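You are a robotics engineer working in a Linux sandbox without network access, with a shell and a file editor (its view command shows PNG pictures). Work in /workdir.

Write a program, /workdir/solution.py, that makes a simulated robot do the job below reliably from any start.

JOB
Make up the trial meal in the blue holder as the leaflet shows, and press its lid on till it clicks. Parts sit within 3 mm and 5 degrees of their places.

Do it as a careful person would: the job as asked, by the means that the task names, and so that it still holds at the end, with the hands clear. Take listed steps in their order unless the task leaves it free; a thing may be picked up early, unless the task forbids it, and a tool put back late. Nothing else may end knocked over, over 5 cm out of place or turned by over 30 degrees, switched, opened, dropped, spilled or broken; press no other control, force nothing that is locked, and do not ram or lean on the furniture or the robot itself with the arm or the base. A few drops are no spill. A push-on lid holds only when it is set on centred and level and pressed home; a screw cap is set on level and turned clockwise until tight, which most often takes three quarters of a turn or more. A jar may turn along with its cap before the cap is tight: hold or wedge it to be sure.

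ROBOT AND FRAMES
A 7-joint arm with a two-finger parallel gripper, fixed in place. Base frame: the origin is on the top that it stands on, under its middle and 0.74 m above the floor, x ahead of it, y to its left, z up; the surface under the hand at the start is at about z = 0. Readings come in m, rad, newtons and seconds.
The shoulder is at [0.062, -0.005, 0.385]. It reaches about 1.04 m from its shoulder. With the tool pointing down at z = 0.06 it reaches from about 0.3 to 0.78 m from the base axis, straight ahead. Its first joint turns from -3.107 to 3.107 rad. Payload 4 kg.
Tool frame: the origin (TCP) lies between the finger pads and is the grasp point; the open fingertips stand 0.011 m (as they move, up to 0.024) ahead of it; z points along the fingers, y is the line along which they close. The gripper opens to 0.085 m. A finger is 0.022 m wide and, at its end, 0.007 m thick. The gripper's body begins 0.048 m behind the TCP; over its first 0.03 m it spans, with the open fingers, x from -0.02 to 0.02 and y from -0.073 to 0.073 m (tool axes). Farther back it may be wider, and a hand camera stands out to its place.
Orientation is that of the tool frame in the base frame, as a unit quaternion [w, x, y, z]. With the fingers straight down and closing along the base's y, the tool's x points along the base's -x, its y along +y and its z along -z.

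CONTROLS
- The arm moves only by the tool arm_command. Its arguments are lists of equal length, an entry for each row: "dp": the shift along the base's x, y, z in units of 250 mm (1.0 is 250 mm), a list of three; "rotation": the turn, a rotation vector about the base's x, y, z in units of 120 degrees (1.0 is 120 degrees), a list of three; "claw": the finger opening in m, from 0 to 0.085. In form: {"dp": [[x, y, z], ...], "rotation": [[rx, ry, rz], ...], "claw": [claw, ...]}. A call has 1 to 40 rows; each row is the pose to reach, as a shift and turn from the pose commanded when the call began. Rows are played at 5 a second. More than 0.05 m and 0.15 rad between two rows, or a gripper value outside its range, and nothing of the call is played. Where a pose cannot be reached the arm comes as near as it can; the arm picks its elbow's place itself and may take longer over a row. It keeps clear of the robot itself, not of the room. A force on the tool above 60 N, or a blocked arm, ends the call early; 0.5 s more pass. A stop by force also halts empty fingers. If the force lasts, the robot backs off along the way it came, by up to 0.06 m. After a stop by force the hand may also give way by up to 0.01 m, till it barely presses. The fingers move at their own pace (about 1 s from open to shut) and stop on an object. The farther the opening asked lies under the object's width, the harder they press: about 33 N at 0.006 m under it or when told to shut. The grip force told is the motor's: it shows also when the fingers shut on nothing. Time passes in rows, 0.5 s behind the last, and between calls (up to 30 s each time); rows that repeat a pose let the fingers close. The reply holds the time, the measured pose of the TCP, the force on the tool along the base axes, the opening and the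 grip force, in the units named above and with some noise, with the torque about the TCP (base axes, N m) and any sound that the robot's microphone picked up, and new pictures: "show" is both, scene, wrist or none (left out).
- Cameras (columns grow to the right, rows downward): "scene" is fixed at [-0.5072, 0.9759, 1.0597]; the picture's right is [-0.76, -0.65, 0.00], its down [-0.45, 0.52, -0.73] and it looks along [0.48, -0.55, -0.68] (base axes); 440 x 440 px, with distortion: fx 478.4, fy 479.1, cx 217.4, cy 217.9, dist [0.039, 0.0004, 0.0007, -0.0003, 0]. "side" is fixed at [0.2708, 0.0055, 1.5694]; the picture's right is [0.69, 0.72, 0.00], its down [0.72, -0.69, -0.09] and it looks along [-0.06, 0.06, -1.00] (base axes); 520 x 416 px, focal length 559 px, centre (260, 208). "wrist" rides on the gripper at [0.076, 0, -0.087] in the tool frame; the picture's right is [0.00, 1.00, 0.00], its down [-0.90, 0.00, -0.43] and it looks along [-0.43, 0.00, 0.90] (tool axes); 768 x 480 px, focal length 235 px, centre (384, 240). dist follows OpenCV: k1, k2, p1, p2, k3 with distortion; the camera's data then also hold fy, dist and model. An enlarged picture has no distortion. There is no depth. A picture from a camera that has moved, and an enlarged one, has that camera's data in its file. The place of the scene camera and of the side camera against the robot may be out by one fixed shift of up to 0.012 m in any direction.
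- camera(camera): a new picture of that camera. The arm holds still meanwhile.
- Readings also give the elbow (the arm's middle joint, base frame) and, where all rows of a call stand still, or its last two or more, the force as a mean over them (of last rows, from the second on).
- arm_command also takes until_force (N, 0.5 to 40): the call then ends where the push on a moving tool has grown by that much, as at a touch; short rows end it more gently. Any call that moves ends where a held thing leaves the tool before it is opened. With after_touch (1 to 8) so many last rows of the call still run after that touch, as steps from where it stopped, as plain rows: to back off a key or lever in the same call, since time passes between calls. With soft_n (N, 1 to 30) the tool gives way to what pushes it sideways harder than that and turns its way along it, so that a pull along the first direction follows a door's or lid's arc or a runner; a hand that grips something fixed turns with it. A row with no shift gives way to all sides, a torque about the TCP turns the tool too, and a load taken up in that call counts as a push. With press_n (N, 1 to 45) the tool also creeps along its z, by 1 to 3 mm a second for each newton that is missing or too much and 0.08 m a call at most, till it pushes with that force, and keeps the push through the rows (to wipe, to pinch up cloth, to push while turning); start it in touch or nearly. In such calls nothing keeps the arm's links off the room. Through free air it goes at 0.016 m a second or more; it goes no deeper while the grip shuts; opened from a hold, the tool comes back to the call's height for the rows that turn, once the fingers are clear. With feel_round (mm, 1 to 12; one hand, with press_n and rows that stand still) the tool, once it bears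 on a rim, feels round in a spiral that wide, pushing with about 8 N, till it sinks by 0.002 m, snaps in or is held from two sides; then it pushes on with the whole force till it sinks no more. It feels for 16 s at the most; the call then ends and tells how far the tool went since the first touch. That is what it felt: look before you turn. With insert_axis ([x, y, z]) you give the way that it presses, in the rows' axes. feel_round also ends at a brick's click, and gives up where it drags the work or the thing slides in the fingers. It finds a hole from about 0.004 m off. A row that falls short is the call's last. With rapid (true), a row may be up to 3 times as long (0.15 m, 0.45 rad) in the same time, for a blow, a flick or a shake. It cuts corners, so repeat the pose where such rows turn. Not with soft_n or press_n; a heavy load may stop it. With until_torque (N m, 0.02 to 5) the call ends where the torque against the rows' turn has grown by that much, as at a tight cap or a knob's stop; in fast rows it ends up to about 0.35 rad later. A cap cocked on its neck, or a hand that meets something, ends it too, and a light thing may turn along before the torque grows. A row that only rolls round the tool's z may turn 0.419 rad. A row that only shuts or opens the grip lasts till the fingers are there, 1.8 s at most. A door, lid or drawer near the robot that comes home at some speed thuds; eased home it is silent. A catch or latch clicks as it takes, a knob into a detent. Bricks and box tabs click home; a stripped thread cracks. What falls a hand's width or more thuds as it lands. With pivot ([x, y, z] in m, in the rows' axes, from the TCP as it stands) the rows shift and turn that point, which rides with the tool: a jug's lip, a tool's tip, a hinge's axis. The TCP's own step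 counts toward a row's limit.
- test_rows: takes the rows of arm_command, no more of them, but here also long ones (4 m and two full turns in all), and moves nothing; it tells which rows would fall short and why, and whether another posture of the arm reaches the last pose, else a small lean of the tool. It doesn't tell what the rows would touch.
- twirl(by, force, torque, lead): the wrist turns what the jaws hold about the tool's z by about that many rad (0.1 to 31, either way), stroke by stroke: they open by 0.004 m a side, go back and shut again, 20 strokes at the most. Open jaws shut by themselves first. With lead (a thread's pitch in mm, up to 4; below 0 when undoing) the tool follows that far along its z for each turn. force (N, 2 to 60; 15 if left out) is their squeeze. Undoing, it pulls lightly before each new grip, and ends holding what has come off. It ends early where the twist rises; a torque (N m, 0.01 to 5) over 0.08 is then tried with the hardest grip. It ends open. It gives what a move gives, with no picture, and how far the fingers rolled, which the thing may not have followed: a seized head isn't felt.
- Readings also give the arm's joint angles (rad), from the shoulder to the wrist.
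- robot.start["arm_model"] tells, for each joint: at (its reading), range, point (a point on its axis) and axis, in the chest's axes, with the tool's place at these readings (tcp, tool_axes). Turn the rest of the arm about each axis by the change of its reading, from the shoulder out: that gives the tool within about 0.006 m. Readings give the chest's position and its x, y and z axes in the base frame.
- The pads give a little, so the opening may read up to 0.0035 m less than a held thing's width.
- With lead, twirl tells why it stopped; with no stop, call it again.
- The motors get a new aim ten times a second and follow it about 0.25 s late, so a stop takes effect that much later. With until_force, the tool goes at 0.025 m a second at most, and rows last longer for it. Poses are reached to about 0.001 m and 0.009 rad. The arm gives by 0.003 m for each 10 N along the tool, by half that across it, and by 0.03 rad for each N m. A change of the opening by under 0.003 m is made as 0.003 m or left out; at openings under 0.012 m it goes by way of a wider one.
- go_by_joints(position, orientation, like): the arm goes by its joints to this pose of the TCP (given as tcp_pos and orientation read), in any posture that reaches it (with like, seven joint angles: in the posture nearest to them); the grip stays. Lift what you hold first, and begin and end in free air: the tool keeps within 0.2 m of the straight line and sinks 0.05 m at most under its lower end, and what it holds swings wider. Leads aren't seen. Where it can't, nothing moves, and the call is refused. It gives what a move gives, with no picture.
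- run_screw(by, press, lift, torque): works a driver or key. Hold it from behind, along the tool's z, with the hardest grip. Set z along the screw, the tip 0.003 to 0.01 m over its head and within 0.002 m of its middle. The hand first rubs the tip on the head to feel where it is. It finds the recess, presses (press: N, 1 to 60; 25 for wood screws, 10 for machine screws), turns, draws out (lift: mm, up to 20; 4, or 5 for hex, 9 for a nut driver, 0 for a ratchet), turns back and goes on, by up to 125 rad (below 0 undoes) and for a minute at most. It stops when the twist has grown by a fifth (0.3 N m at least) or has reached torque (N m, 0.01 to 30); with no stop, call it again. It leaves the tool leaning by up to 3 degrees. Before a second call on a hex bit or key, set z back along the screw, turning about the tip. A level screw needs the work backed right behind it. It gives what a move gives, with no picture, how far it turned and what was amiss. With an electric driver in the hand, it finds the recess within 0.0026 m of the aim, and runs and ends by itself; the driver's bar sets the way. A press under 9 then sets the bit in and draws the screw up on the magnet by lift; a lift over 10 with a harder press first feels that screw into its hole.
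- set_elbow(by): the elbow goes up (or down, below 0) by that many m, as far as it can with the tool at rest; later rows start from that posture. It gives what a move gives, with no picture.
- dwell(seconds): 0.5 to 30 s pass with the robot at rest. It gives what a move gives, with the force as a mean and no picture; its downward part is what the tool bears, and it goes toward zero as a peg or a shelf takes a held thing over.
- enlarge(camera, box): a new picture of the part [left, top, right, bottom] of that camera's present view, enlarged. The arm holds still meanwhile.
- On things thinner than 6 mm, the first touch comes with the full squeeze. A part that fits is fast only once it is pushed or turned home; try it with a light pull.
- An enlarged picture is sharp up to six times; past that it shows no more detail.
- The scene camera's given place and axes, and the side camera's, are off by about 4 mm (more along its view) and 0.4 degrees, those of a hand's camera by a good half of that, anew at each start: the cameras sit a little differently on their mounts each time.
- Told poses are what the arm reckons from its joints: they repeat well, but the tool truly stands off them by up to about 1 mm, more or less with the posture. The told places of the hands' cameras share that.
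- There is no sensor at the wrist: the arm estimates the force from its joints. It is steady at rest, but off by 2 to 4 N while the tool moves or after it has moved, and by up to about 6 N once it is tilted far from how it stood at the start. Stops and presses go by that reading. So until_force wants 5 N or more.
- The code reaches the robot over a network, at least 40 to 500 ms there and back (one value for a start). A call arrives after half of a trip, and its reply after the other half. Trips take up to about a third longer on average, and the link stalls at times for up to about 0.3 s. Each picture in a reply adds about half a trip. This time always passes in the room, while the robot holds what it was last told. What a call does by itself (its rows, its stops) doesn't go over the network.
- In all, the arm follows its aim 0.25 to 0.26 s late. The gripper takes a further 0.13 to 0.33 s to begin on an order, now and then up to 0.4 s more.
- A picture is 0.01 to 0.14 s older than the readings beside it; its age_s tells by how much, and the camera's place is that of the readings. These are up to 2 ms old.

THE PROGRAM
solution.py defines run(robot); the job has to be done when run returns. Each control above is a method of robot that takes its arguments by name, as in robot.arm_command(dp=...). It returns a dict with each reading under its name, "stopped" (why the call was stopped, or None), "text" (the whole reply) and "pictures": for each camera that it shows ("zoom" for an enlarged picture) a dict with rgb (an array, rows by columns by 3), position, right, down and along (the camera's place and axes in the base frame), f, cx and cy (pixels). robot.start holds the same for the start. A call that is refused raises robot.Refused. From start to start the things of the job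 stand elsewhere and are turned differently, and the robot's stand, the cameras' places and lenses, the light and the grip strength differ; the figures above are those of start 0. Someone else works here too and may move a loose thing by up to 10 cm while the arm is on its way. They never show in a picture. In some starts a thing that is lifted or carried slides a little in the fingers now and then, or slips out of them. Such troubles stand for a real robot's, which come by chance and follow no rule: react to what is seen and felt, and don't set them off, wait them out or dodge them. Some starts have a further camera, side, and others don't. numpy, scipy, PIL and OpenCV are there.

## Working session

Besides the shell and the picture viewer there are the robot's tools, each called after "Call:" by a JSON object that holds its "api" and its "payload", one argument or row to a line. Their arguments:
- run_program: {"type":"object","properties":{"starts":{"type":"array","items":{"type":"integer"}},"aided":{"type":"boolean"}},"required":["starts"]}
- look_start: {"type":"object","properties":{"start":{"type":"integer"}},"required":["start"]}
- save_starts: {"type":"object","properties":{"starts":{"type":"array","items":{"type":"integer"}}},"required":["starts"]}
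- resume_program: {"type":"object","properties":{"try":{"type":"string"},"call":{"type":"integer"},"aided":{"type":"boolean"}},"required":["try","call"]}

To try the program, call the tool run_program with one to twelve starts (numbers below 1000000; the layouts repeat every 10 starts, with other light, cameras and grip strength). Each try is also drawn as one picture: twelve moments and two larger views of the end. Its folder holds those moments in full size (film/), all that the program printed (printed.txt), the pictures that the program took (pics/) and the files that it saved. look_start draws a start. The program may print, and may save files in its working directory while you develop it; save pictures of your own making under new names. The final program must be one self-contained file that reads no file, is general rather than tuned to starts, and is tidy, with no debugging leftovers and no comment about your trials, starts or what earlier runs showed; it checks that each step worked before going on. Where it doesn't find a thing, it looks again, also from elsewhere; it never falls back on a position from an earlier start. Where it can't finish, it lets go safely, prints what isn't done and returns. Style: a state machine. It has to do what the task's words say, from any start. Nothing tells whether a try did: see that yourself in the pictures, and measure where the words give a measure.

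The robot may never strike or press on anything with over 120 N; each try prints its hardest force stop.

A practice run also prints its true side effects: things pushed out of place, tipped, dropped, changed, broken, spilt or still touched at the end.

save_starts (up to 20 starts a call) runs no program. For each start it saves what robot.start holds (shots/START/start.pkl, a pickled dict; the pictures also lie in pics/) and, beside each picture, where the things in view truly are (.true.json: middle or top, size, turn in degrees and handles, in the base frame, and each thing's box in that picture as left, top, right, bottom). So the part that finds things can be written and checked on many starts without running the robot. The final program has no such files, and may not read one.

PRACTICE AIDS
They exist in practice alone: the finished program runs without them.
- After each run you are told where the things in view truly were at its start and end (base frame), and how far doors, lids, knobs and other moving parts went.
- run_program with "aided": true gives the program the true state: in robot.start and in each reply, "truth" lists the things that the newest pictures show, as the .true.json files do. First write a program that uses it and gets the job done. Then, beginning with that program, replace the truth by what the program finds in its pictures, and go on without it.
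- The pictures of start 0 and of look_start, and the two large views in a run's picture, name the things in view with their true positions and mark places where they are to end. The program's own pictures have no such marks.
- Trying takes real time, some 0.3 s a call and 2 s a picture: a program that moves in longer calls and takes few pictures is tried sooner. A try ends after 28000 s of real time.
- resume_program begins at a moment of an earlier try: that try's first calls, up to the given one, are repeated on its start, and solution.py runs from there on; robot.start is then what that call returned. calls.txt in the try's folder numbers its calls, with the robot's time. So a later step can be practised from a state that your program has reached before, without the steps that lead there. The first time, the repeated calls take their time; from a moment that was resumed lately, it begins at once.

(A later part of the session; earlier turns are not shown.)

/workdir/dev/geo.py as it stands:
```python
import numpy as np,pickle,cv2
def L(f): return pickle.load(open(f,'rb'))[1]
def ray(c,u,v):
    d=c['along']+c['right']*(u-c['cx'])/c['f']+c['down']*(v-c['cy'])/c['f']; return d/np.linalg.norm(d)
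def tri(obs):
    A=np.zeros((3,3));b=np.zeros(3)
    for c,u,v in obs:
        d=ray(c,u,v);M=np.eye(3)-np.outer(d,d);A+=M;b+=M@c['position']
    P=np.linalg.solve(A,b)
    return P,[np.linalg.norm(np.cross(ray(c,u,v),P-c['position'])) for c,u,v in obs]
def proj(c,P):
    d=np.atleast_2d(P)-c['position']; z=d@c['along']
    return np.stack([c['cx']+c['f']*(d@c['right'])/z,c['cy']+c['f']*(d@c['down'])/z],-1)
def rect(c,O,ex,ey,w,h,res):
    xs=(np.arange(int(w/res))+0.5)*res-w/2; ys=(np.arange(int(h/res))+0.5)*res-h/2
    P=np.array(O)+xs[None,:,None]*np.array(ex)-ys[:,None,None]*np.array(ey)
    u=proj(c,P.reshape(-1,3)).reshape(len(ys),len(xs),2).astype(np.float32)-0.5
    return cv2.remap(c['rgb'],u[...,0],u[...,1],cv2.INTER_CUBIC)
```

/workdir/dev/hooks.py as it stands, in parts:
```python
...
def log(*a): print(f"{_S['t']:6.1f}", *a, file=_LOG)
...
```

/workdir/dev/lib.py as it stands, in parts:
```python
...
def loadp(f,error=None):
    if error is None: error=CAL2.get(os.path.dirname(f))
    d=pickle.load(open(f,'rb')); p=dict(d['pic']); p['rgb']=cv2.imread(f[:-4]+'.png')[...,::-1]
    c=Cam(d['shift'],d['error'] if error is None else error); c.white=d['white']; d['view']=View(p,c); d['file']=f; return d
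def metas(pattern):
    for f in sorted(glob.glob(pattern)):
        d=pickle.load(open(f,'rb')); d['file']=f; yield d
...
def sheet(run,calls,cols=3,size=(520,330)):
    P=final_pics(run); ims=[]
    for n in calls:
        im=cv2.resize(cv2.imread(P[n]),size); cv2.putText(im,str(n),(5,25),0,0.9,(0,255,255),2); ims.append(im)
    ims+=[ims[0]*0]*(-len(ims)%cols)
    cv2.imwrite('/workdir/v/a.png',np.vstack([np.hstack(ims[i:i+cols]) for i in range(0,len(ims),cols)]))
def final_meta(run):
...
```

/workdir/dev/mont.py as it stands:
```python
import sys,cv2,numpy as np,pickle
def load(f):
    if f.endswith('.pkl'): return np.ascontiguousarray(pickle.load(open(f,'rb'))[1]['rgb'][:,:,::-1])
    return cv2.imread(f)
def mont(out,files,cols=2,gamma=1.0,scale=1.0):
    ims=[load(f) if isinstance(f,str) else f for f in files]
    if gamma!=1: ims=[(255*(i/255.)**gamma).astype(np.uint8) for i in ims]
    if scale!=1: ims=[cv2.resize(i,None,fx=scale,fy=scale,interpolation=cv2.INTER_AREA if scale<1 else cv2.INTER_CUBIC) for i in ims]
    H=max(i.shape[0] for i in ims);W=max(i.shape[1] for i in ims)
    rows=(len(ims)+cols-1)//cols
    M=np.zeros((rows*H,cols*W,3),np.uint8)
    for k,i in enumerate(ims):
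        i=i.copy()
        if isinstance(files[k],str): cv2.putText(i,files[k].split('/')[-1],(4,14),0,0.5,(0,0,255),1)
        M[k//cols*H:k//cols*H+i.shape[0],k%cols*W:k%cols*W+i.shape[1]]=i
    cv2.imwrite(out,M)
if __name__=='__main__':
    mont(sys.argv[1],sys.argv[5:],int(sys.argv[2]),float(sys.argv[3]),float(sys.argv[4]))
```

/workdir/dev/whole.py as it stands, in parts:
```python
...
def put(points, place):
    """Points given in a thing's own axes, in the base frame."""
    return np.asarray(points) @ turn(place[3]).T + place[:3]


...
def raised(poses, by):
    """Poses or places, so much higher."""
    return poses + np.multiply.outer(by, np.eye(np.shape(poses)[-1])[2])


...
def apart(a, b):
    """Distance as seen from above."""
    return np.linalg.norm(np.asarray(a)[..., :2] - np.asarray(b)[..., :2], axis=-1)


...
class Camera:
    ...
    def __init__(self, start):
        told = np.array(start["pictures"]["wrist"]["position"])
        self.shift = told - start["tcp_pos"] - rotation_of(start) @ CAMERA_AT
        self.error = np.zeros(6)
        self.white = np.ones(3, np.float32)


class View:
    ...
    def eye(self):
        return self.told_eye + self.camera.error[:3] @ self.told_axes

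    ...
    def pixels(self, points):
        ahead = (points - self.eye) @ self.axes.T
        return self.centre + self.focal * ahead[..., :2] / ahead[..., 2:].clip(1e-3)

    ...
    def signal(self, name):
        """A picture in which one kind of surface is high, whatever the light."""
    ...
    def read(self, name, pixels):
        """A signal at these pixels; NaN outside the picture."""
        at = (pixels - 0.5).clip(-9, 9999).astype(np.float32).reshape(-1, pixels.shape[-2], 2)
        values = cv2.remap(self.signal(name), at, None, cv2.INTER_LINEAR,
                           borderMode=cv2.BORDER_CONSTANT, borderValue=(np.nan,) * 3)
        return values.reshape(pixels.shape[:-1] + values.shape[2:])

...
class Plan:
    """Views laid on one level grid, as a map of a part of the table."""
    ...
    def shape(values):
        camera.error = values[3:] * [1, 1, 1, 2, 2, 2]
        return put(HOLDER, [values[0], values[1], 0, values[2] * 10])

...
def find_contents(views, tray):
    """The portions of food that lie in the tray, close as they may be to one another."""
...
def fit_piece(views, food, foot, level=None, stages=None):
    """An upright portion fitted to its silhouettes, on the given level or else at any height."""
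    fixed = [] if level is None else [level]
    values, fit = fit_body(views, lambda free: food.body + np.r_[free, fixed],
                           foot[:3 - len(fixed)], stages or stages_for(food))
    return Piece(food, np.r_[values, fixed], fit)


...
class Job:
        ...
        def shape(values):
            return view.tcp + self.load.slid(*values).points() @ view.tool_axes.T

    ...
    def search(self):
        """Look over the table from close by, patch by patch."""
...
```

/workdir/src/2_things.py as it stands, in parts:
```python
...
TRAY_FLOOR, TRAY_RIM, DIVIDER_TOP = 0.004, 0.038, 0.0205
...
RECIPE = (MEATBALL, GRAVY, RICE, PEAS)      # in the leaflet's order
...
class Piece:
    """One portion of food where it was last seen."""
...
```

Call:
{"api": "run_program", "payload": {
  "starts": [100,101,102,103,104,105,106],
  "aided": true
}}

```text
start 100: the program ran to its end; ended at 1250 s after 541 calls; force stops 0; side effects: none; picture: runs/036_start100/film.png
truly, at the start (base frame, m): four-part tray middle [0.199, 0.423, 0.019], turned 1.0 degrees; frozen meatball middle [0.106, 0.678, 0.025], turned 57.0 degrees; frozen meatball middle [0.127, 0.619, 0.025], turned 115.0 degrees; frozen meatball middle [0.354, 0.442, 0.015], turned -57.0 degrees; frozen meatball middle [0.418, 0.423, 0.015], turned 11.0 degrees; frozen meatball middle [0.011, 0.453, 0.015], turned 4.0 degrees; frozen meatball middle [0.509, 0.543, 0.015], turned -48.0 degrees; gravy pellet middle [0.472, -0.136, 0.01], turned -159.0 degrees; gravy pellet middle [0.43, -0.189, 0.01], turned 180.0 degrees; gravy pellet middle [0.313, -0.138, 0.02], turned 14.0 degrees; rice portion middle [0.341, -0.268, 0.02], turned -29.0 degrees; rice portion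 middle [0.057, -0.2, 0.012], turned -4.0 degrees; pea portion middle [0.173, -0.313, 0.011], turned 148.0 degrees; pea portion middle [0.455, -0.242, 0.011], turned -39.0 degrees; pea portion middle [0.222, -0.198, 0.021], turned 121.0 degrees; clear lid middle [0.3, -0.02, 0.013], turned 0.0 degrees
truly, at the end (base frame, m): four-part tray middle [0.241, 0.2, 0.027], turned -90.0 degrees; frozen meatball middle [0.244, 0.283, 0.027], turned 53.0 degrees; frozen meatball middle [0.279, 0.215, 0.027], turned 27.0 degrees; frozen meatball middle [0.244, 0.249, 0.027], turned -59.0 degrees; frozen meatball middle [0.278, 0.249, 0.027], turned 90.0 degrees; frozen meatball middle [0.243, 0.217, 0.027], turned -40.0 degrees; frozen meatball middle [0.279, 0.283, 0.027], turned -108.0 degrees; gravy pellet middle [0.205, 0.249, 0.022], turned -144.0 degrees; gravy pellet middle [0.204, 0.216, 0.022], turned -153.0 degrees; gravy pellet middle [0.204, 0.281, 0.021], turned 47.0 degrees; rice portion middle [0.268, 0.17, 0.024], turned 41.0 degrees; rice portion middle [0.214, 0.169, 0.024], turned 100.0 degrees; pea portion middle [0.253, 0.196, 0.05], turned -79.0 degrees; pea portion middle [0.299, 0.164, 0.057], turned 43.0 degrees; pea portion middle [0.203, 0.127, 0.028], turned -180.0 degrees; clear lid middle [0.3, -0.02, 0.013], turned 0.0 degrees
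place_food: stopped in row 4: the held thing left the tool; the commanded pose is now the measured one
place_food: SIMULATED slip
place_food: SIMULATED slip
place_food: SIMULATED slip
Not done: a meatball is missing; a pea portion lies 92.6 mm off; a pea portion lies 75.0 mm off; a pea portion is missing; the lid is not on.

start 101: the program ran to its end; ended at 2106 s after 921 calls; force stops 0; side effects: none; picture: runs/036_start101/film.png
truly, at the start (base frame, m): four-part tray middle [0.499, 0.113, 0.019], turned 131.0 degrees; frozen meatball middle [0.518, 0.391, 0.015], turned 164.0 degrees; frozen meatball middle [0.632, 0.415, 0.015], turned -58.0 degrees; frozen meatball middle [0.436, -0.095, 0.015], turned 149.0 degrees; frozen meatball middle [0.345, 0.327, 0.015], turned -50.0 degrees; frozen meatball middle [0.655, 0.18, 0.025], turned -169.0 degrees; frozen meatball middle [0.738, 0.276, 0.015], turned 110.0 degrees; gravy pellet middle [0.222, -0.364, 0.01], turned -102.0 degrees; gravy pellet middle [-0.03, -0.325, 0.02], turned 156.0 degrees; gravy pellet middle [0.078, -0.385, 0.02], turned -144.0 degrees; rice portion middle [0.088, -0.509, 0.012], turned -91.0 degrees; rice portion middle [0.014, -0.243, 0.022], turned -68.0 degrees; pea portion middle [0.162, -0.474, 0.011], turned -19.0 degrees; pea portion middle [-0.121, -0.205, 0.011], turned -177.0 degrees; pea portion middle [-0.096, -0.3, 0.011], turned -17.0 degrees; clear lid middle [0.162, -0.205, 0.013], turned -45.0 degrees
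truly, at the end (base frame, m): four-part tray middle [0.312, -0.028, 0.027], turned -135.0 degrees; frozen meatball middle [0.373, -0.024, 0.027], turned 153.0 degrees; frozen meatball middle [0.4, 0.002, 0.027], turned -169.0 degrees; frozen meatball middle [0.351, 0.005, 0.027], turned 179.0 degrees; frozen meatball middle [0.326, -0.02, 0.027], turned -95.0 degrees; frozen meatball middle [0.35, -0.044, 0.027], turned 137.0 degrees; frozen meatball middle [0.375, 0.025, 0.027], turned 164.0 degrees; gravy pellet middle [0.32, 0.033, 0.021], turned -73.0 degrees; gravy pellet middle [0.341, 0.058, 0.021], turned -144.0 degrees; gravy pellet middle [0.299, 0.008, 0.021], turned -84.0 degrees; rice portion middle [0.344, 0.046, 0.043], turned 1.0 degrees; rice portion middle [0.271, -0.031, 0.024], turned -10.0 degrees; pea portion middle [0.351, -0.019, 0.047], turned 62.0 degrees; pea portion middle [0.228, -0.06, 0.023], turned -6.0 degrees; pea portion middle [0.375, 0.007, 0.049], turned -157.0 degrees; clear lid middle [0.162, -0.205, 0.013], turned -45.0 degrees
place_food: SIMULATED slip
place_food: SIMULATED slip
place_food: SIMULATED slip
nudge: the fingers met something on their way down
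nudge: the fingers met something on their way down
nudge: the fingers met something on their way down
nudge: the fingers met something on their way down
nudge: the fingers met something on their way down
place_food: SIMULATED slip
Not done: a meatball is missing; a meatball lies 3.0 mm off; a meatball is missing; a meatball is missing; a gravy pellet lies 40.8 mm off; a gravy pellet is missing; a rice portion lies 128.8 mm off; a pea portion lies 117.4 mm off; a pea portion lies 155.9 mm off; the lid is not on.

start 102: the program ran to its end; ended at 1976 s after 960 calls; force stops 0; side effects: none; picture: runs/036_start102/film.png
truly, at the start (base frame, m): four-part tray middle [0.286, 0.446, 0.019], turned 178.0 degrees; frozen meatball middle [0.232, 0.649, 0.025], turned 173.0 degrees; frozen meatball middle [0.016, 0.365, 0.015], turned 79.0 degrees; frozen meatball middle [0.292, 0.761, 0.015], turned 179.0 degrees; frozen meatball middle [0.385, 0.564, 0.025], turned -144.0 degrees; frozen meatball middle [0.069, 0.685, 0.015], turned -170.0 degrees; frozen meatball middle [0.098, 0.362, 0.015], turned -135.0 degrees; gravy pellet middle [0.391, -0.15, 0.02], turned 131.0 degrees; gravy pellet middle [0.242, -0.145, 0.02], turned 177.0 degrees; gravy pellet middle [0.49, -0.171, 0.01], turned 18.0 degrees; rice portion middle [0.39, -0.252, 0.022], turned -135.0 degrees; rice portion middle [0.182, -0.162, 0.022], turned -23.0 degrees; pea portion middle [0.206, -0.347, 0.011], turned 173.0 degrees; pea portion middle [0.066, -0.181, 0.011], turned 144.0 degrees; pea portion middle [0.25, -0.289, 0.011], turned 35.0 degrees; clear lid middle [0.292, -0.039, 0.013], turned -3.0 degrees
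truly, at the end (base frame, m): four-part tray middle [0.241, 0.201, 0.027], turned -90.0 degrees; frozen meatball middle [0.244, 0.216, 0.027], turned 146.0 degrees; frozen meatball middle [0.244, 0.25, 0.027], turned 36.0 degrees; frozen meatball middle [0.244, 0.282, 0.027], turned -166.0 degrees; frozen meatball middle [0.279, 0.217, 0.027], turned 154.0 degrees; frozen meatball middle [0.278, 0.284, 0.027], turned 109.0 degrees; frozen meatball middle [0.281, 0.25, 0.027], turned -126.0 degrees; gravy pellet middle [0.205, 0.217, 0.022], turned 161.0 degrees; gravy pellet middle [0.205, 0.283, 0.022], turned -152.0 degrees; gravy pellet middle [0.287, 0.245, 0.054], turned 45.0 degrees; rice portion middle [0.39, -0.252, 0.022], turned -135.0 degrees; rice portion middle [0.248, 0.182, 0.035], turned -37.0 degrees; pea portion middle [0.241, 0.121, 0.023], turned -25.0 degrees; pea portion middle [0.218, 0.212, 0.045], turned -51.0 degrees; pea portion middle [0.278, 0.121, 0.023], turned -169.0 degrees; clear lid middle [0.292, -0.039, 0.013], turned -3.0 degrees
place_food: SIMULATED slip
place_food: SIMULATED slip
fetch_food: the fingers met something on their way down
fetch_food: the fingers met something on their way down
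fetch_food: the fingers met something on their way down
nudge: the fingers met something on their way down
nudge: the fingers met something on their way down
nudge: the fingers met something on their way down
nudge: the fingers met something on their way down
nudge: the fingers met something on their way down
nudge: the fingers met something on their way down
nudge: the fingers met something on their way down
nudge: the fingers met something on their way down
nudge: the fingers met something on their way down
place_food: SIMULATED slip
Not done: a meatball lies 13.7 mm off; a gravy pellet is missing; a gravy pellet is missing; a rice portion lies 36.8 mm off; a rice portion is missing; a pea portion lies 90.6 mm off; the lid is not on.

start 103: the program ran to its end; ended at 1294 s after 579 calls; force stops 0; side effects: none; picture: runs/036_start103/film.png
truly, at the start (base frame, m): four-part tray middle [0.314, 0.426, 0.019], turned -178.0 degrees; frozen meatball middle [0.362, 0.616, 0.025], turned -109.0 degrees; frozen meatball middle [0.328, 0.565, 0.025], turned 165.0 degrees; frozen meatball middle [0.164, 0.724, 0.015], turned 70.0 degrees; frozen meatball middle [0.383, 0.554, 0.025], turned -142.0 degrees; frozen meatball middle [0.537, 0.52, 0.015], turned 56.0 degrees; frozen meatball middle [0.273, 0.711, 0.015], turned -142.0 degrees; gravy pellet middle [0.164, -0.224, 0.02], turned 167.0 degrees; gravy pellet middle [0.408, -0.165, 0.01], turned -128.0 degrees; gravy pellet middle [0.46, -0.281, 0.01], turned -118.0 degrees; rice portion middle [0.233, -0.158, 0.022], turned -144.0 degrees; rice portion middle [0.052, -0.25, 0.022], turned 5.0 degrees; pea portion middle [0.18, -0.308, 0.016], turned -177.0 degrees; pea portion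 middle [0.364, 0.157, 0.011], turned 157.0 degrees; pea portion middle [0.236, 0.238, 0.019], turned 0.0 degrees; clear lid middle [0.305, -0.032, 0.013], turned -1.0 degrees
truly, at the end (base frame, m): four-part tray middle [0.24, 0.2, 0.027], turned -90.0 degrees; frozen meatball middle [0.277, 0.248, 0.027], turned -86.0 degrees; frozen meatball middle [0.244, 0.216, 0.027], turned 152.0 degrees; frozen meatball middle [0.279, 0.282, 0.027], turned -35.0 degrees; frozen meatball middle [0.243, 0.248, 0.027], turned -161.0 degrees; frozen meatball middle [0.278, 0.216, 0.027], turned -47.0 degrees; frozen meatball middle [0.243, 0.282, 0.027], turned -125.0 degrees; gravy pellet middle [0.203, 0.281, 0.022], turned -118.0 degrees; gravy pellet middle [0.273, 0.164, 0.022], turned -126.0 degrees; gravy pellet middle [0.203, 0.248, 0.022], turned -81.0 degrees; rice portion middle [0.231, 0.118, 0.043], turned -113.0 degrees; rice portion middle [0.052, -0.25, 0.022], turned 5.0 degrees; pea portion middle [0.278, 0.12, 0.023], turned -83.0 degrees; pea portion middle [0.364, 0.157, 0.011], turned 157.0 degrees; pea portion middle [0.364, 0.233, 0.011], turned -12.0 degrees; clear lid middle [0.305, -0.032, 0.013], turned -1.0 degrees
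put_aside: stopped in row 8: the held thing left the tool; the commanded pose is now the measured one
place_food: stopped in row 16: the held thing left the tool; the commanded pose is now the measured one
place_food: stopped in row 5: the held thing left the tool; the commanded pose is now the measured one
place_food: SIMULATED slip
place_food: SIMULATED slip
Not done: a gravy pellet lies 86.0 mm off; a rice portion lies 57.3 mm off; a rice portion is missing; a pea portion is missing; a pea portion is missing; the lid is not on.

start 104: the program ran to its end; ended at 1538 s after 649 calls; force stops 0; side effects: none; picture: runs/036_start104/film.png
truly, at the start (base frame, m): four-part tray middle [0.327, 0.353, 0.019], turned -177.0 degrees; frozen meatball middle [0.079, 0.238, 0.015], turned -179.0 degrees; frozen meatball middle [-0.003, 0.465, 0.015], turned 32.0 degrees; frozen meatball middle [0.342, 0.703, 0.015], turned 86.0 degrees; frozen meatball middle [0.454, 0.595, 0.015], turned 158.0 degrees; frozen meatball middle [0.13, 0.362, 0.015], turned 72.0 degrees; frozen meatball middle [0.055, 0.509, 0.015], turned 114.0 degrees; gravy pellet middle [0.21, -0.288, 0.02], turned 18.0 degrees; gravy pellet middle [0.236, -0.379, 0.01], turned -77.0 degrees; gravy pellet middle [0.257, -0.271, 0.02], turned 89.0 degrees; rice portion middle [0.516, -0.226, 0.012], turned -51.0 degrees; rice portion middle [0.195, -0.212, 0.022], turned -124.0 degrees; pea portion middle [0.326, -0.371, 0.011], turned 70.0 degrees; pea portion middle [0.342, -0.263, 0.021], turned -51.0 degrees; pea portion middle [0.387, 0.051, 0.011], turned 107.0 degrees; clear lid middle [0.294, -0.075, 0.013], turned -6.0 degrees
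truly, at the end (base frame, m): four-part tray middle [0.241, 0.151, 0.027], turned -90.0 degrees; frozen meatball middle [0.053, 0.158, 0.014], turned 116.0 degrees; frozen meatball middle [0.243, 0.201, 0.027], turned -16.0 degrees; frozen meatball middle [0.245, 0.233, 0.027], turned -83.0 degrees; frozen meatball middle [0.278, 0.232, 0.027], turned 109.0 degrees; frozen meatball middle [0.281, 0.165, 0.027], turned -20.0 degrees; frozen meatball middle [0.279, 0.2, 0.027], turned 89.0 degrees; gravy pellet middle [0.204, 0.233, 0.022], turned 99.0 degrees; gravy pellet middle [0.263, 0.187, 0.043], turned 21.0 degrees; gravy pellet middle [0.205, 0.166, 0.022], turned 166.0 degrees; rice portion middle [0.266, 0.076, 0.034], turned -48.0 degrees; rice portion middle [0.213, 0.12, 0.024], turned -43.0 degrees; pea portion middle [0.326, -0.371, 0.011], turned 70.0 degrees; pea portion middle [0.342, -0.263, 0.021], turned -51.0 degrees; pea portion middle [0.205, 0.068, 0.023], turned 106.0 degrees; clear lid middle [0.294, -0.075, 0.013], turned -6.0 degrees
place_food: stopped in row 3: the held thing left the tool; the commanded pose is now the measured one
place_food: stopped in row 9: the held thing left the tool; the commanded pose is now the measured one
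place_food: stopped in row 7: the held thing left the tool; the commanded pose is now the measured one
place_food: SIMULATED slip
place_food: SIMULATED slip
put_aside: stopped in row 9: the held thing left the tool; the commanded pose is now the measured one
place_food: SIMULATED slip
Not done: a meatball is missing; a meatball is missing; a meatball is missing; a gravy pellet lies 63.2 mm off; a rice portion lies 45.6 mm off; a pea portion is missing; a pea portion is missing; the lid is not on.

start 105: the program ran to its end; ended at 2080 s after 676 calls; force stops 0; side effects: none; picture: runs/036_start105/film.png
truly, at the start (base frame, m): four-part tray middle [0.493, 0.236, 0.019], turned 137.0 degrees; frozen meatball middle [0.761, 0.24, 0.025], turned 92.0 degrees; frozen meatball middle [0.656, 0.497, 0.015], turned 178.0 degrees; frozen meatball middle [0.665, 0.032, 0.015], turned 150.0 degrees; frozen meatball middle [0.738, 0.437, 0.015], turned -96.0 degrees; frozen meatball middle [0.772, 0.148, 0.014], turned 38.0 degrees; frozen meatball middle [0.468, 0.501, 0.015], turned -179.0 degrees; gravy pellet middle [0.114, -0.439, 0.01], turned 74.0 degrees; gravy pellet middle [0.07, -0.247, 0.02], turned -65.0 degrees; gravy pellet middle [0.092, -0.304, 0.02], turned 136.0 degrees; rice portion middle [0.244, -0.448, 0.012], turned 53.0 degrees; rice portion middle [0.112, -0.203, 0.022], turned -42.0 degrees; pea portion middle [0.411, -0.149, 0.011], turned -42.0 degrees; pea portion middle [-0.054, -0.225, 0.011], turned 72.0 degrees; pea portion middle [0.315, -0.399, 0.011], turned 86.0 degrees; clear lid middle [0.264, -0.168, 0.013], turned -46.0 degrees
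truly, at the end (base frame, m): four-part tray middle [0.382, 0.043, 0.027], turned -135.0 degrees; frozen meatball middle [0.403, 0.057, 0.027], turned 76.0 degrees; frozen meatball middle [0.468, 0.073, 0.027], turned 101.0 degrees; frozen meatball middle [0.424, 0.078, 0.027], turned 148.0 degrees; frozen meatball middle [0.445, 0.1, 0.027], turned -80.0 degrees; frozen meatball middle [0.423, 0.028, 0.026], turned -22.0 degrees; frozen meatball middle [0.443, 0.052, 0.027], turned -170.0 degrees; gravy pellet middle [0.391, 0.102, 0.022], turned 122.0 degrees; gravy pellet middle [0.343, -0.031, 0.026], turned -41.0 degrees; gravy pellet middle [0.368, 0.08, 0.022], turned -180.0 degrees; rice portion middle [0.38, 0.003, 0.024], turned 97.0 degrees; rice portion middle [0.341, 0.04, 0.024], turned -40.0 degrees; pea portion middle [0.411, -0.149, 0.011], turned -42.0 degrees; pea portion middle [0.389, 0.042, 0.046], turned -136.0 degrees; pea portion middle [0.315, -0.399, 0.011], turned 86.0 degrees; clear lid middle [0.262, -0.169, 0.012], turned -46.0 degrees
place_food: SIMULATED slip
place_food: SIMULATED slip
place_food: SIMULATED slip
place_food: SIMULATED slip
fetch_food: there is no room for the fingers at a rice portion
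fetch_food: there is no room for the fingers at a rice portion
Not done: a meatball lies 5.9 mm off; a meatball is missing; a gravy pellet lies 177.3 mm off; a pea portion lies 91.8 mm off; a pea portion is missing; a pea portion is missing; the lid is not on.

start 106: the program ran to its end; ended at 1616 s after 607 calls; force stops 0; side effects: none; picture: runs/036_start106/film.png
truly, at the start (base frame, m): four-part tray middle [0.517, 0.199, 0.019], turned 134.0 degrees; frozen meatball middle [0.742, 0.204, 0.025], turned -42.0 degrees; frozen meatball middle [0.455, 0.395, 0.015], turned 60.0 degrees; frozen meatball middle [0.624, 0.404, 0.025], turned -93.0 degrees; frozen meatball middle [0.626, 0.274, 0.025], turned -157.0 degrees; frozen meatball middle [0.788, 0.401, 0.015], turned -121.0 degrees; frozen meatball middle [0.677, 0.139, 0.015], turned -107.0 degrees; gravy pellet middle [0.229, -0.425, 0.01], turned 157.0 degrees; gravy pellet middle [0.186, -0.35, 0.02], turned -18.0 degrees; gravy pellet middle [0.29, -0.401, 0.01], turned 82.0 degrees; rice portion middle [-0.015, -0.309, 0.012], turned -82.0 degrees; rice portion middle [0.077, -0.159, 0.022], turned -65.0 degrees; pea portion middle [0.044, -0.242, 0.021], turned 39.0 degrees; pea portion middle [0.436, -0.097, 0.011], turned 23.0 degrees; pea portion middle [0.233, -0.302, 0.021], turned 70.0 degrees; clear lid middle [0.287, -0.164, 0.013], turned -39.0 degrees
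truly, at the end (base frame, m): four-part tray middle [0.382, 0.041, 0.027], turned -135.0 degrees; frozen meatball middle [0.468, 0.071, 0.027], turned -109.0 degrees; frozen meatball middle [0.397, 0.05, 0.027], turned 12.0 degrees; frozen meatball middle [0.42, 0.026, 0.027], turned -167.0 degrees; frozen meatball middle [0.444, 0.051, 0.027], turned -132.0 degrees; frozen meatball middle [0.443, 0.097, 0.027], turned -106.0 degrees; frozen meatball middle [0.419, 0.073, 0.027], turned -120.0 degrees; gravy pellet middle [0.39, 0.005, 0.026], turned 72.0 degrees; gravy pellet middle [0.349, -0.037, 0.026], turned -53.0 degrees; gravy pellet middle [0.374, 0.072, 0.026], turned 49.0 degrees; rice portion middle [-0.015, -0.309, 0.012], turned -82.0 degrees; rice portion middle [0.341, 0.038, 0.024], turned -116.0 degrees; pea portion middle [0.299, 0.011, 0.023], turned 171.0 degrees; pea portion middle [0.436, -0.097, 0.011], turned 23.0 degrees; pea portion middle [0.325, -0.015, 0.023], turned 156.0 degrees; clear lid middle [0.286, -0.166, 0.012], turned -39.0 degrees
place_food: SIMULATED slip
place_food: SIMULATED slip
nudge: the fingers met something on their way down
place_food: SIMULATED slip
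place_food: SIMULATED slip
Not done: a gravy pellet lies 177.3 mm off; a gravy pellet lies 10.1 mm off; a gravy pellet lies 97.2 mm off; a rice portion is missing; a pea portion is missing; the lid is not on.
```

```bash
cd /workdir; grep -H SLIPPED runs/036*/log.txt | sed -E 's/runs.036_start//; s/.log.txt:/ /; s/ +/ /g; s/SLIPPED //; s/frozen //'; cd dev; cat > f4.py <<'E'
from lib import *
ims=[]
for d in sorted(glob.glob('../runs/036*')):
    F=sorted(glob.glob(d+'/p*_stray.pkl'))
    for f in F:
        m=loadp(f); v=m['view']
        if v.eye[2]>0.25 and apart(v.eye,m['tray'])<0.06 and v.rgb.shape[0]>0:
            pl=Plan([v],raised(m['tray'],0.022),(0.125,0.082),0.0008)
            im=cv2.remap(v.rgb[...,::-1].copy(),pl.pixels[0],None,cv2.INTER_LINEAR)[::-1].copy()
            im=(255*(im/255)**0.7).astype(np.uint8)
            cv2.putText(im,d[-3:]+' '+os.path.basename(f)[1:5],(3,14),0,0.5,(0,255,255),1); ims.append(im)
print(len(ims)); ims+=[ims[0]*0]*(-len(ims)%5)
cv2.imwrite('/workdir/v/a.png',np.vstack([np.hstack(ims[i:i+5]) for i in range(0,len(ims),5)]))
E
python3 f4.py
```

```text
100 899.3 pea portion [ 73. -39. 20.] tilt 90 yaw -180.0 [0.007, 0.049]
100 1013.9 pea portion [ 5. 12. 42.] tilt 12 yaw -79.0 [0.035, 0.065]
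100 1158.8 pea portion [37. 58. 49.] tilt 0 yaw 43.0 [0.046, 0.068]
101 941.2 rice portion [-40. 39. 48.] tilt 9 yaw -46.0 [0.04, 0.071]
101 1160.3 pea portion [-171. -9. 3.] tilt 180 yaw 129.0 [0.0, 0.022]
101 1447.7 pea portion [-85. -0. 51.] tilt 135 yaw -170.0 [0.036, 0.083]
101 1990.1 pea portion [-35. 20. 39.] tilt 54 yaw 62.0 [0.022, 0.071]
102 601.2 gravy pellet [-44. 48. 46.] tilt 12 yaw 45.0 [0.04, 0.068]
102 711.5 rice portion [32. 23. 27.] tilt 90 yaw -3.0 [0.002, 0.068]
102 1694.3 pea portion [-11. -21. 38.] tilt 17 yaw -50.0 [0.029, 0.062]
103 858.9 gravy pellet [36. 32. 14.] tilt 0 yaw -126.0 [0.012, 0.031]
103 1086.7 rice portion [ 82. -10. 35.] tilt 55 yaw -113.0 [0.012, 0.073]
104 904.5 gravy pellet [-37. 22. 37.] tilt 46 yaw 23.0 [0.027, 0.064]
104 1108.4 rice portion [-26. -16. 40.] tilt 16 yaw -36.0 [0.029, 0.067]
104 1375.0 rice portion [72. 28. 27.] tilt 42 yaw -50.0 [0.005, 0.066]
105 571.7 gravy pellet [79. 24. 18.] tilt 94 yaw -41.0 [0.005, 0.047]
105 823.8 gravy pellet [154. 44. 6.] tilt 151 yaw 153.0 [-0.004, 0.032]
105 823.8 gravy pellet [79. 24. 18.] tilt 94 yaw -41.0 [0.005, 0.047]
105 1227.0 rice portion [-39. -23. 40.] tilt 15 yaw -16.0 [0.03, 0.066]
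105 1449.6 pea portion [-4. 17. 38.] tilt 47 yaw -150.0 [0.022, 0.07]
106 608.9 gravy pellet [76. 32. 18.] tilt 94 yaw -53.0 [0.005, 0.047]
106 752.8 gravy pellet [32. 7. 18.] tilt 94 yaw 141.0 [0.004, 0.048]
106 1058.4 gravy pellet [19. 31. 18.] tilt 94 yaw 72.0 [0.008, 0.044]
106 1196.3 rice portion [162. 9. 14.] tilt 180 yaw -71.0 [0.01, 0.034]
23
```

View /workdir/v/a.png

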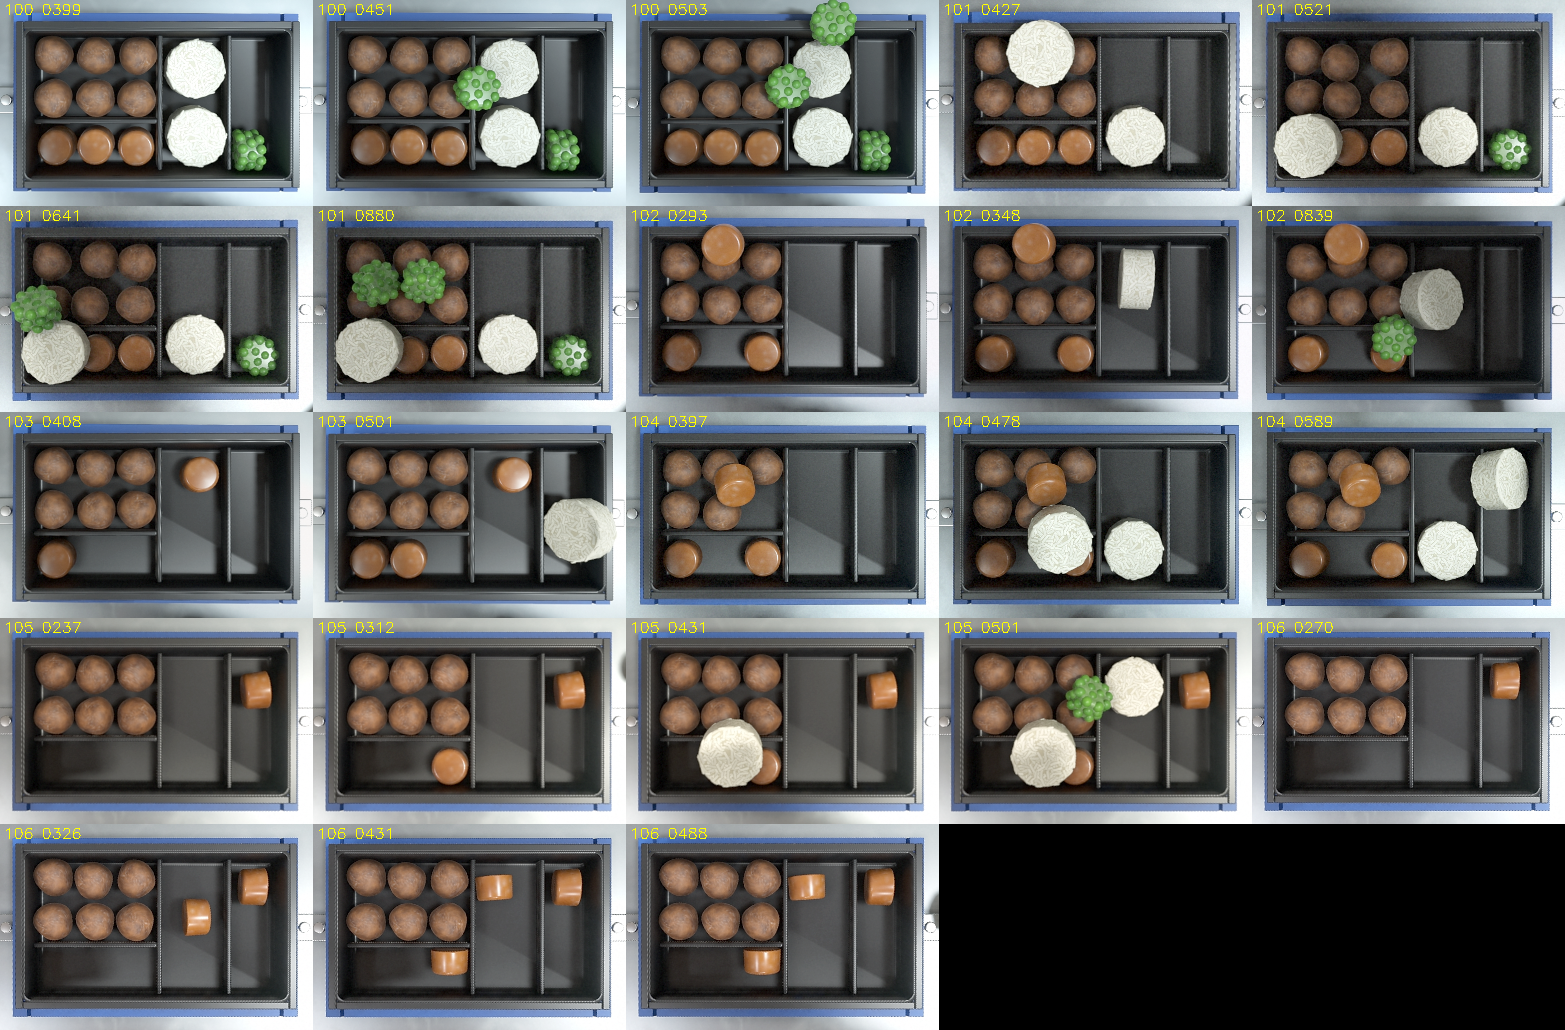

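```bash
cd /workdir/dev; cat > f5.py <<'E'
from lib import *
ims=[]
def crop(m,t,lab):
    v=m['view']; c=v.pixels(np.array(t['centre'])); s=v.focal/np.linalg.norm(v.eye-t['centre'])*(0.034 if 'rice' in t['name'] else 0.024)
    if not(s<c[0]<v.rgb.shape[1]-s and s<c[1]<v.rgb.shape[0]-s) or s<60: return False
    im=cv2.resize(v.rgb[int(c[1]-s):int(c[1]+s),int(c[0]-s):int(c[0]+s),::-1],(250,250),interpolation=cv2.INTER_AREA); cv2.putText(im,lab,(3,14),0,0.5,(0,0,255),1); ims.append(im); return True
cnt=Counter()
for d in sorted(glob.glob('../runs/036*')):
    for m0 in metas(d+'/p*.pkl'):
        if not any(k in m0['file'] for k in('fetch_food','stray')): continue
        for t in m0['truth']:
            if not any(k in t['name'] for k in('gravy','rice','pea')): continue
            b=0 if t['tilt']<5 else 1 if 80<t['tilt']<100 else 2 if t['tilt']>130 else None
            k=(t['name'],b)
            if b is None or cnt[k]>=(2 if b==0 else 4) or cnt[k,d]>=(1 if b==0 else 2) or np.linalg.norm(np.array(m0['pic']['position'])-t['centre'])>0.21: continue
            if crop(loadp(m0['file']),t,f"{d[-3:]} t{t['tilt']}"): cnt[k]+=1; cnt[k,d]+=1; ims[-1]=(k,ims[-1])
ims=[i for k,i in sorted(ims,key=lambda a:a[0])]
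print(len(ims)); ims+=[ims[0]*0]*(-len(ims)%6)
cv2.imwrite('/workdir/v/a.png',np.vstack([np.hstack(ims[i:i+6]) for i in range(0,len(ims),6)]))
E
python3 f5.py
```

```text
21
```

View /workdir/v/a.png

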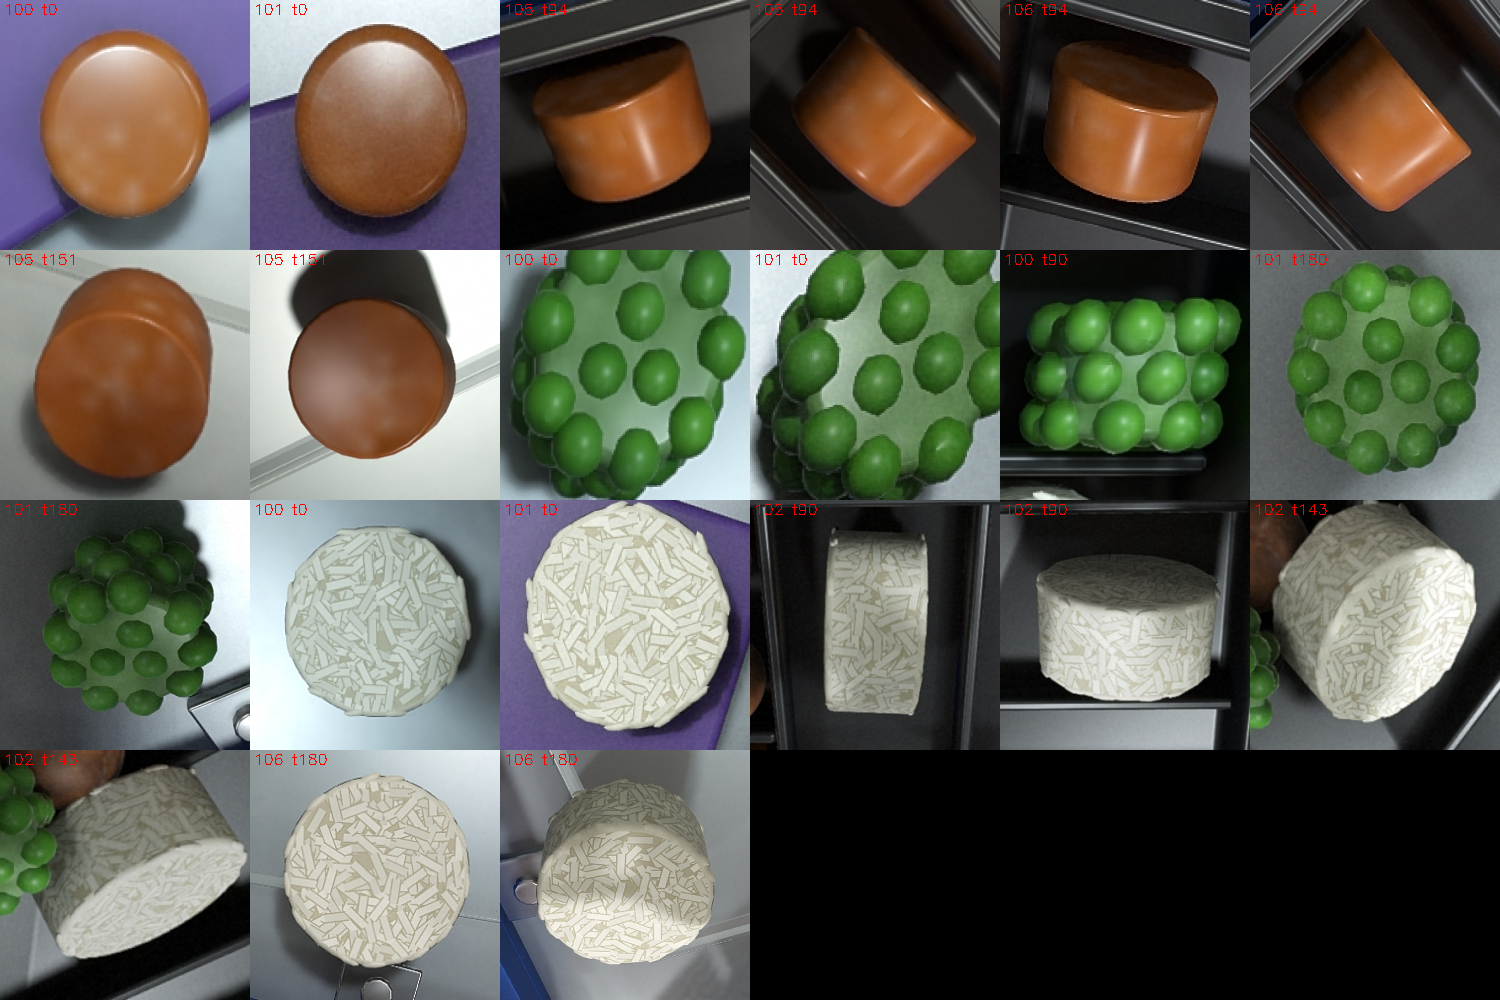

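```bash
cd /workdir/dev; cat > strays.py <<'E'
from lib import *
def cases(pattern='../runs/036*'):
    for d in sorted(glob.glob(pattern)):
        lines=open(d+'/log.txt').read().split('\n'); pics=[]
        for i,l in enumerate(lines):
            if 'SLIPPED' in l and 'SLIPPED' not in lines[i-1]:
                first=lines[i-1].split()[-1]; rest=[]
                for l2 in lines[i+1:]:
                    if 'TROUBLE' in l2: break
                    if ' PIC ' in l2: rest.append(l2.split()[-1])
                M=[loadp(f'{d}/{n}.pkl') for n in [first]+rest]
                uvz=np.array(re.search(r'\[([^\]]*)\]',l).group(1).split(),float)/1000
                c=put(uvz,M[0]['tray']); t=min(M[0]['truth'],key=lambda t:np.linalg.norm(t['centre']-c))
                food=next(f for f in RECIPE if f.name in t['name'])
                if rest: yield d[-3:]+'_'+first[1:5],M,food,t
E
cat > f6.py <<'E'
from strays import *
for name,M,food,t in cases():
    v=M[0]['view']; tray=M[0]['tray']; P=find_contents([v],tray); c=np.array(t['centre'])
    on=v.eye+(c-v.eye)*(v.eye[2]-tray[2]-0.022)/(v.eye[2]-c[2])
    p=min([p for p in P if p.food.signal==food.signal] or [Piece(food,np.zeros(3))],key=lambda p:apart(p.foot,on))
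    f=fit_piece([v],food,p.foot,tray[2]+TRAY_FLOOR,[(food.signal.replace('grain','light'),0.005),('colour',0.0025)]) if apart(p.foot,on)<0.03 else p
    n=sum(apart(x['centre'],tray)<0.115 for x in M[0]['truth'] if any(fd.name in x['name'] for fd in RECIPE))
    print(name,food.name[:5],'tilt',t['tilt'],'z',t['centre'][2],'found',len(P),'of',n,'miss %.1f'%(1000*apart(p.foot,on)),p.food.name[:5],'peak %.2f flat %.2f'%(p.score,f.score))
E
python3 f6.py
```

```text
100_0399 pea p tilt 90 z 0.028 found 12 of 12 miss 2.5 pea p peak 0.83 flat 0.68
100_0451 pea p tilt 12 z 0.05 found 13 of 13 miss 0.7 pea p peak 0.99 flat 0.51
100_0503 pea p tilt 0 z 0.057 found 12 of 14 miss 62.0 pea p peak 0.98 flat 0.98
101_0427 rice  tilt 9 z 0.056 found 9 of 11 miss 0.1 rice  peak 1.00 flat 0.46
101_0641 pea p tilt 135 z 0.059 found 11 of 13 miss 0.1 pea p peak 0.98 flat 0.66
101_0880 pea p tilt 54 z 0.047 found 10 of 14 miss 0.6 pea p peak 0.98 flat 0.50
102_0293 gravy tilt 12 z 0.054 found 8 of 9 miss 3.3 gravy peak 0.99 flat 0.80
102_0348 rice  tilt 90 z 0.035 found 9 of 10 miss 0.9 rice  peak 0.66 flat 0.46
102_0839 pea p tilt 17 z 0.046 found 9 of 11 miss 0.5 pea p peak 0.97 flat 0.61
103_0408 gravy tilt 0 z 0.022 found 8 of 8 miss 0.5 gravy peak 0.84 flat 0.68
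103_0501 rice  tilt 55 z 0.043 found 10 of 10 miss 1.3 rice  peak 1.00 flat 0.43
104_0397 gravy tilt 46 z 0.045 found 7 of 8 miss 2.8 gravy peak 0.99 flat 0.50
104_0478 rice  tilt 16 z 0.048 found 7 of 10 miss 2.4 rice  peak 0.99 flat 0.74
104_0589 rice  tilt 42 z 0.035 found 9 of 10 miss 0.3 rice  peak 0.96 flat 0.53
105_0237 gravy tilt 94 z 0.026 found 7 of 7 miss 1.9 gravy peak 0.88 flat 0.71
105_0431 rice  tilt 15 z 0.048 found 9 of 10 miss 0.9 rice  peak 1.00 flat 0.70
105_0501 pea p tilt 47 z 0.046 found 9 of 12 miss 0.5 pea p peak 0.98 flat 0.64
106_0270 gravy tilt 94 z 0.026 found 7 of 7 miss 2.8 gravy peak 0.87 flat 0.62
106_0326 gravy tilt 94 z 0.026 found 8 of 8 miss 0.9 gravy peak 0.78 flat 0.72
106_0431 gravy tilt 94 z 0.026 found 9 of 9 miss 1.2 gravy peak 0.75 flat 0.49
```

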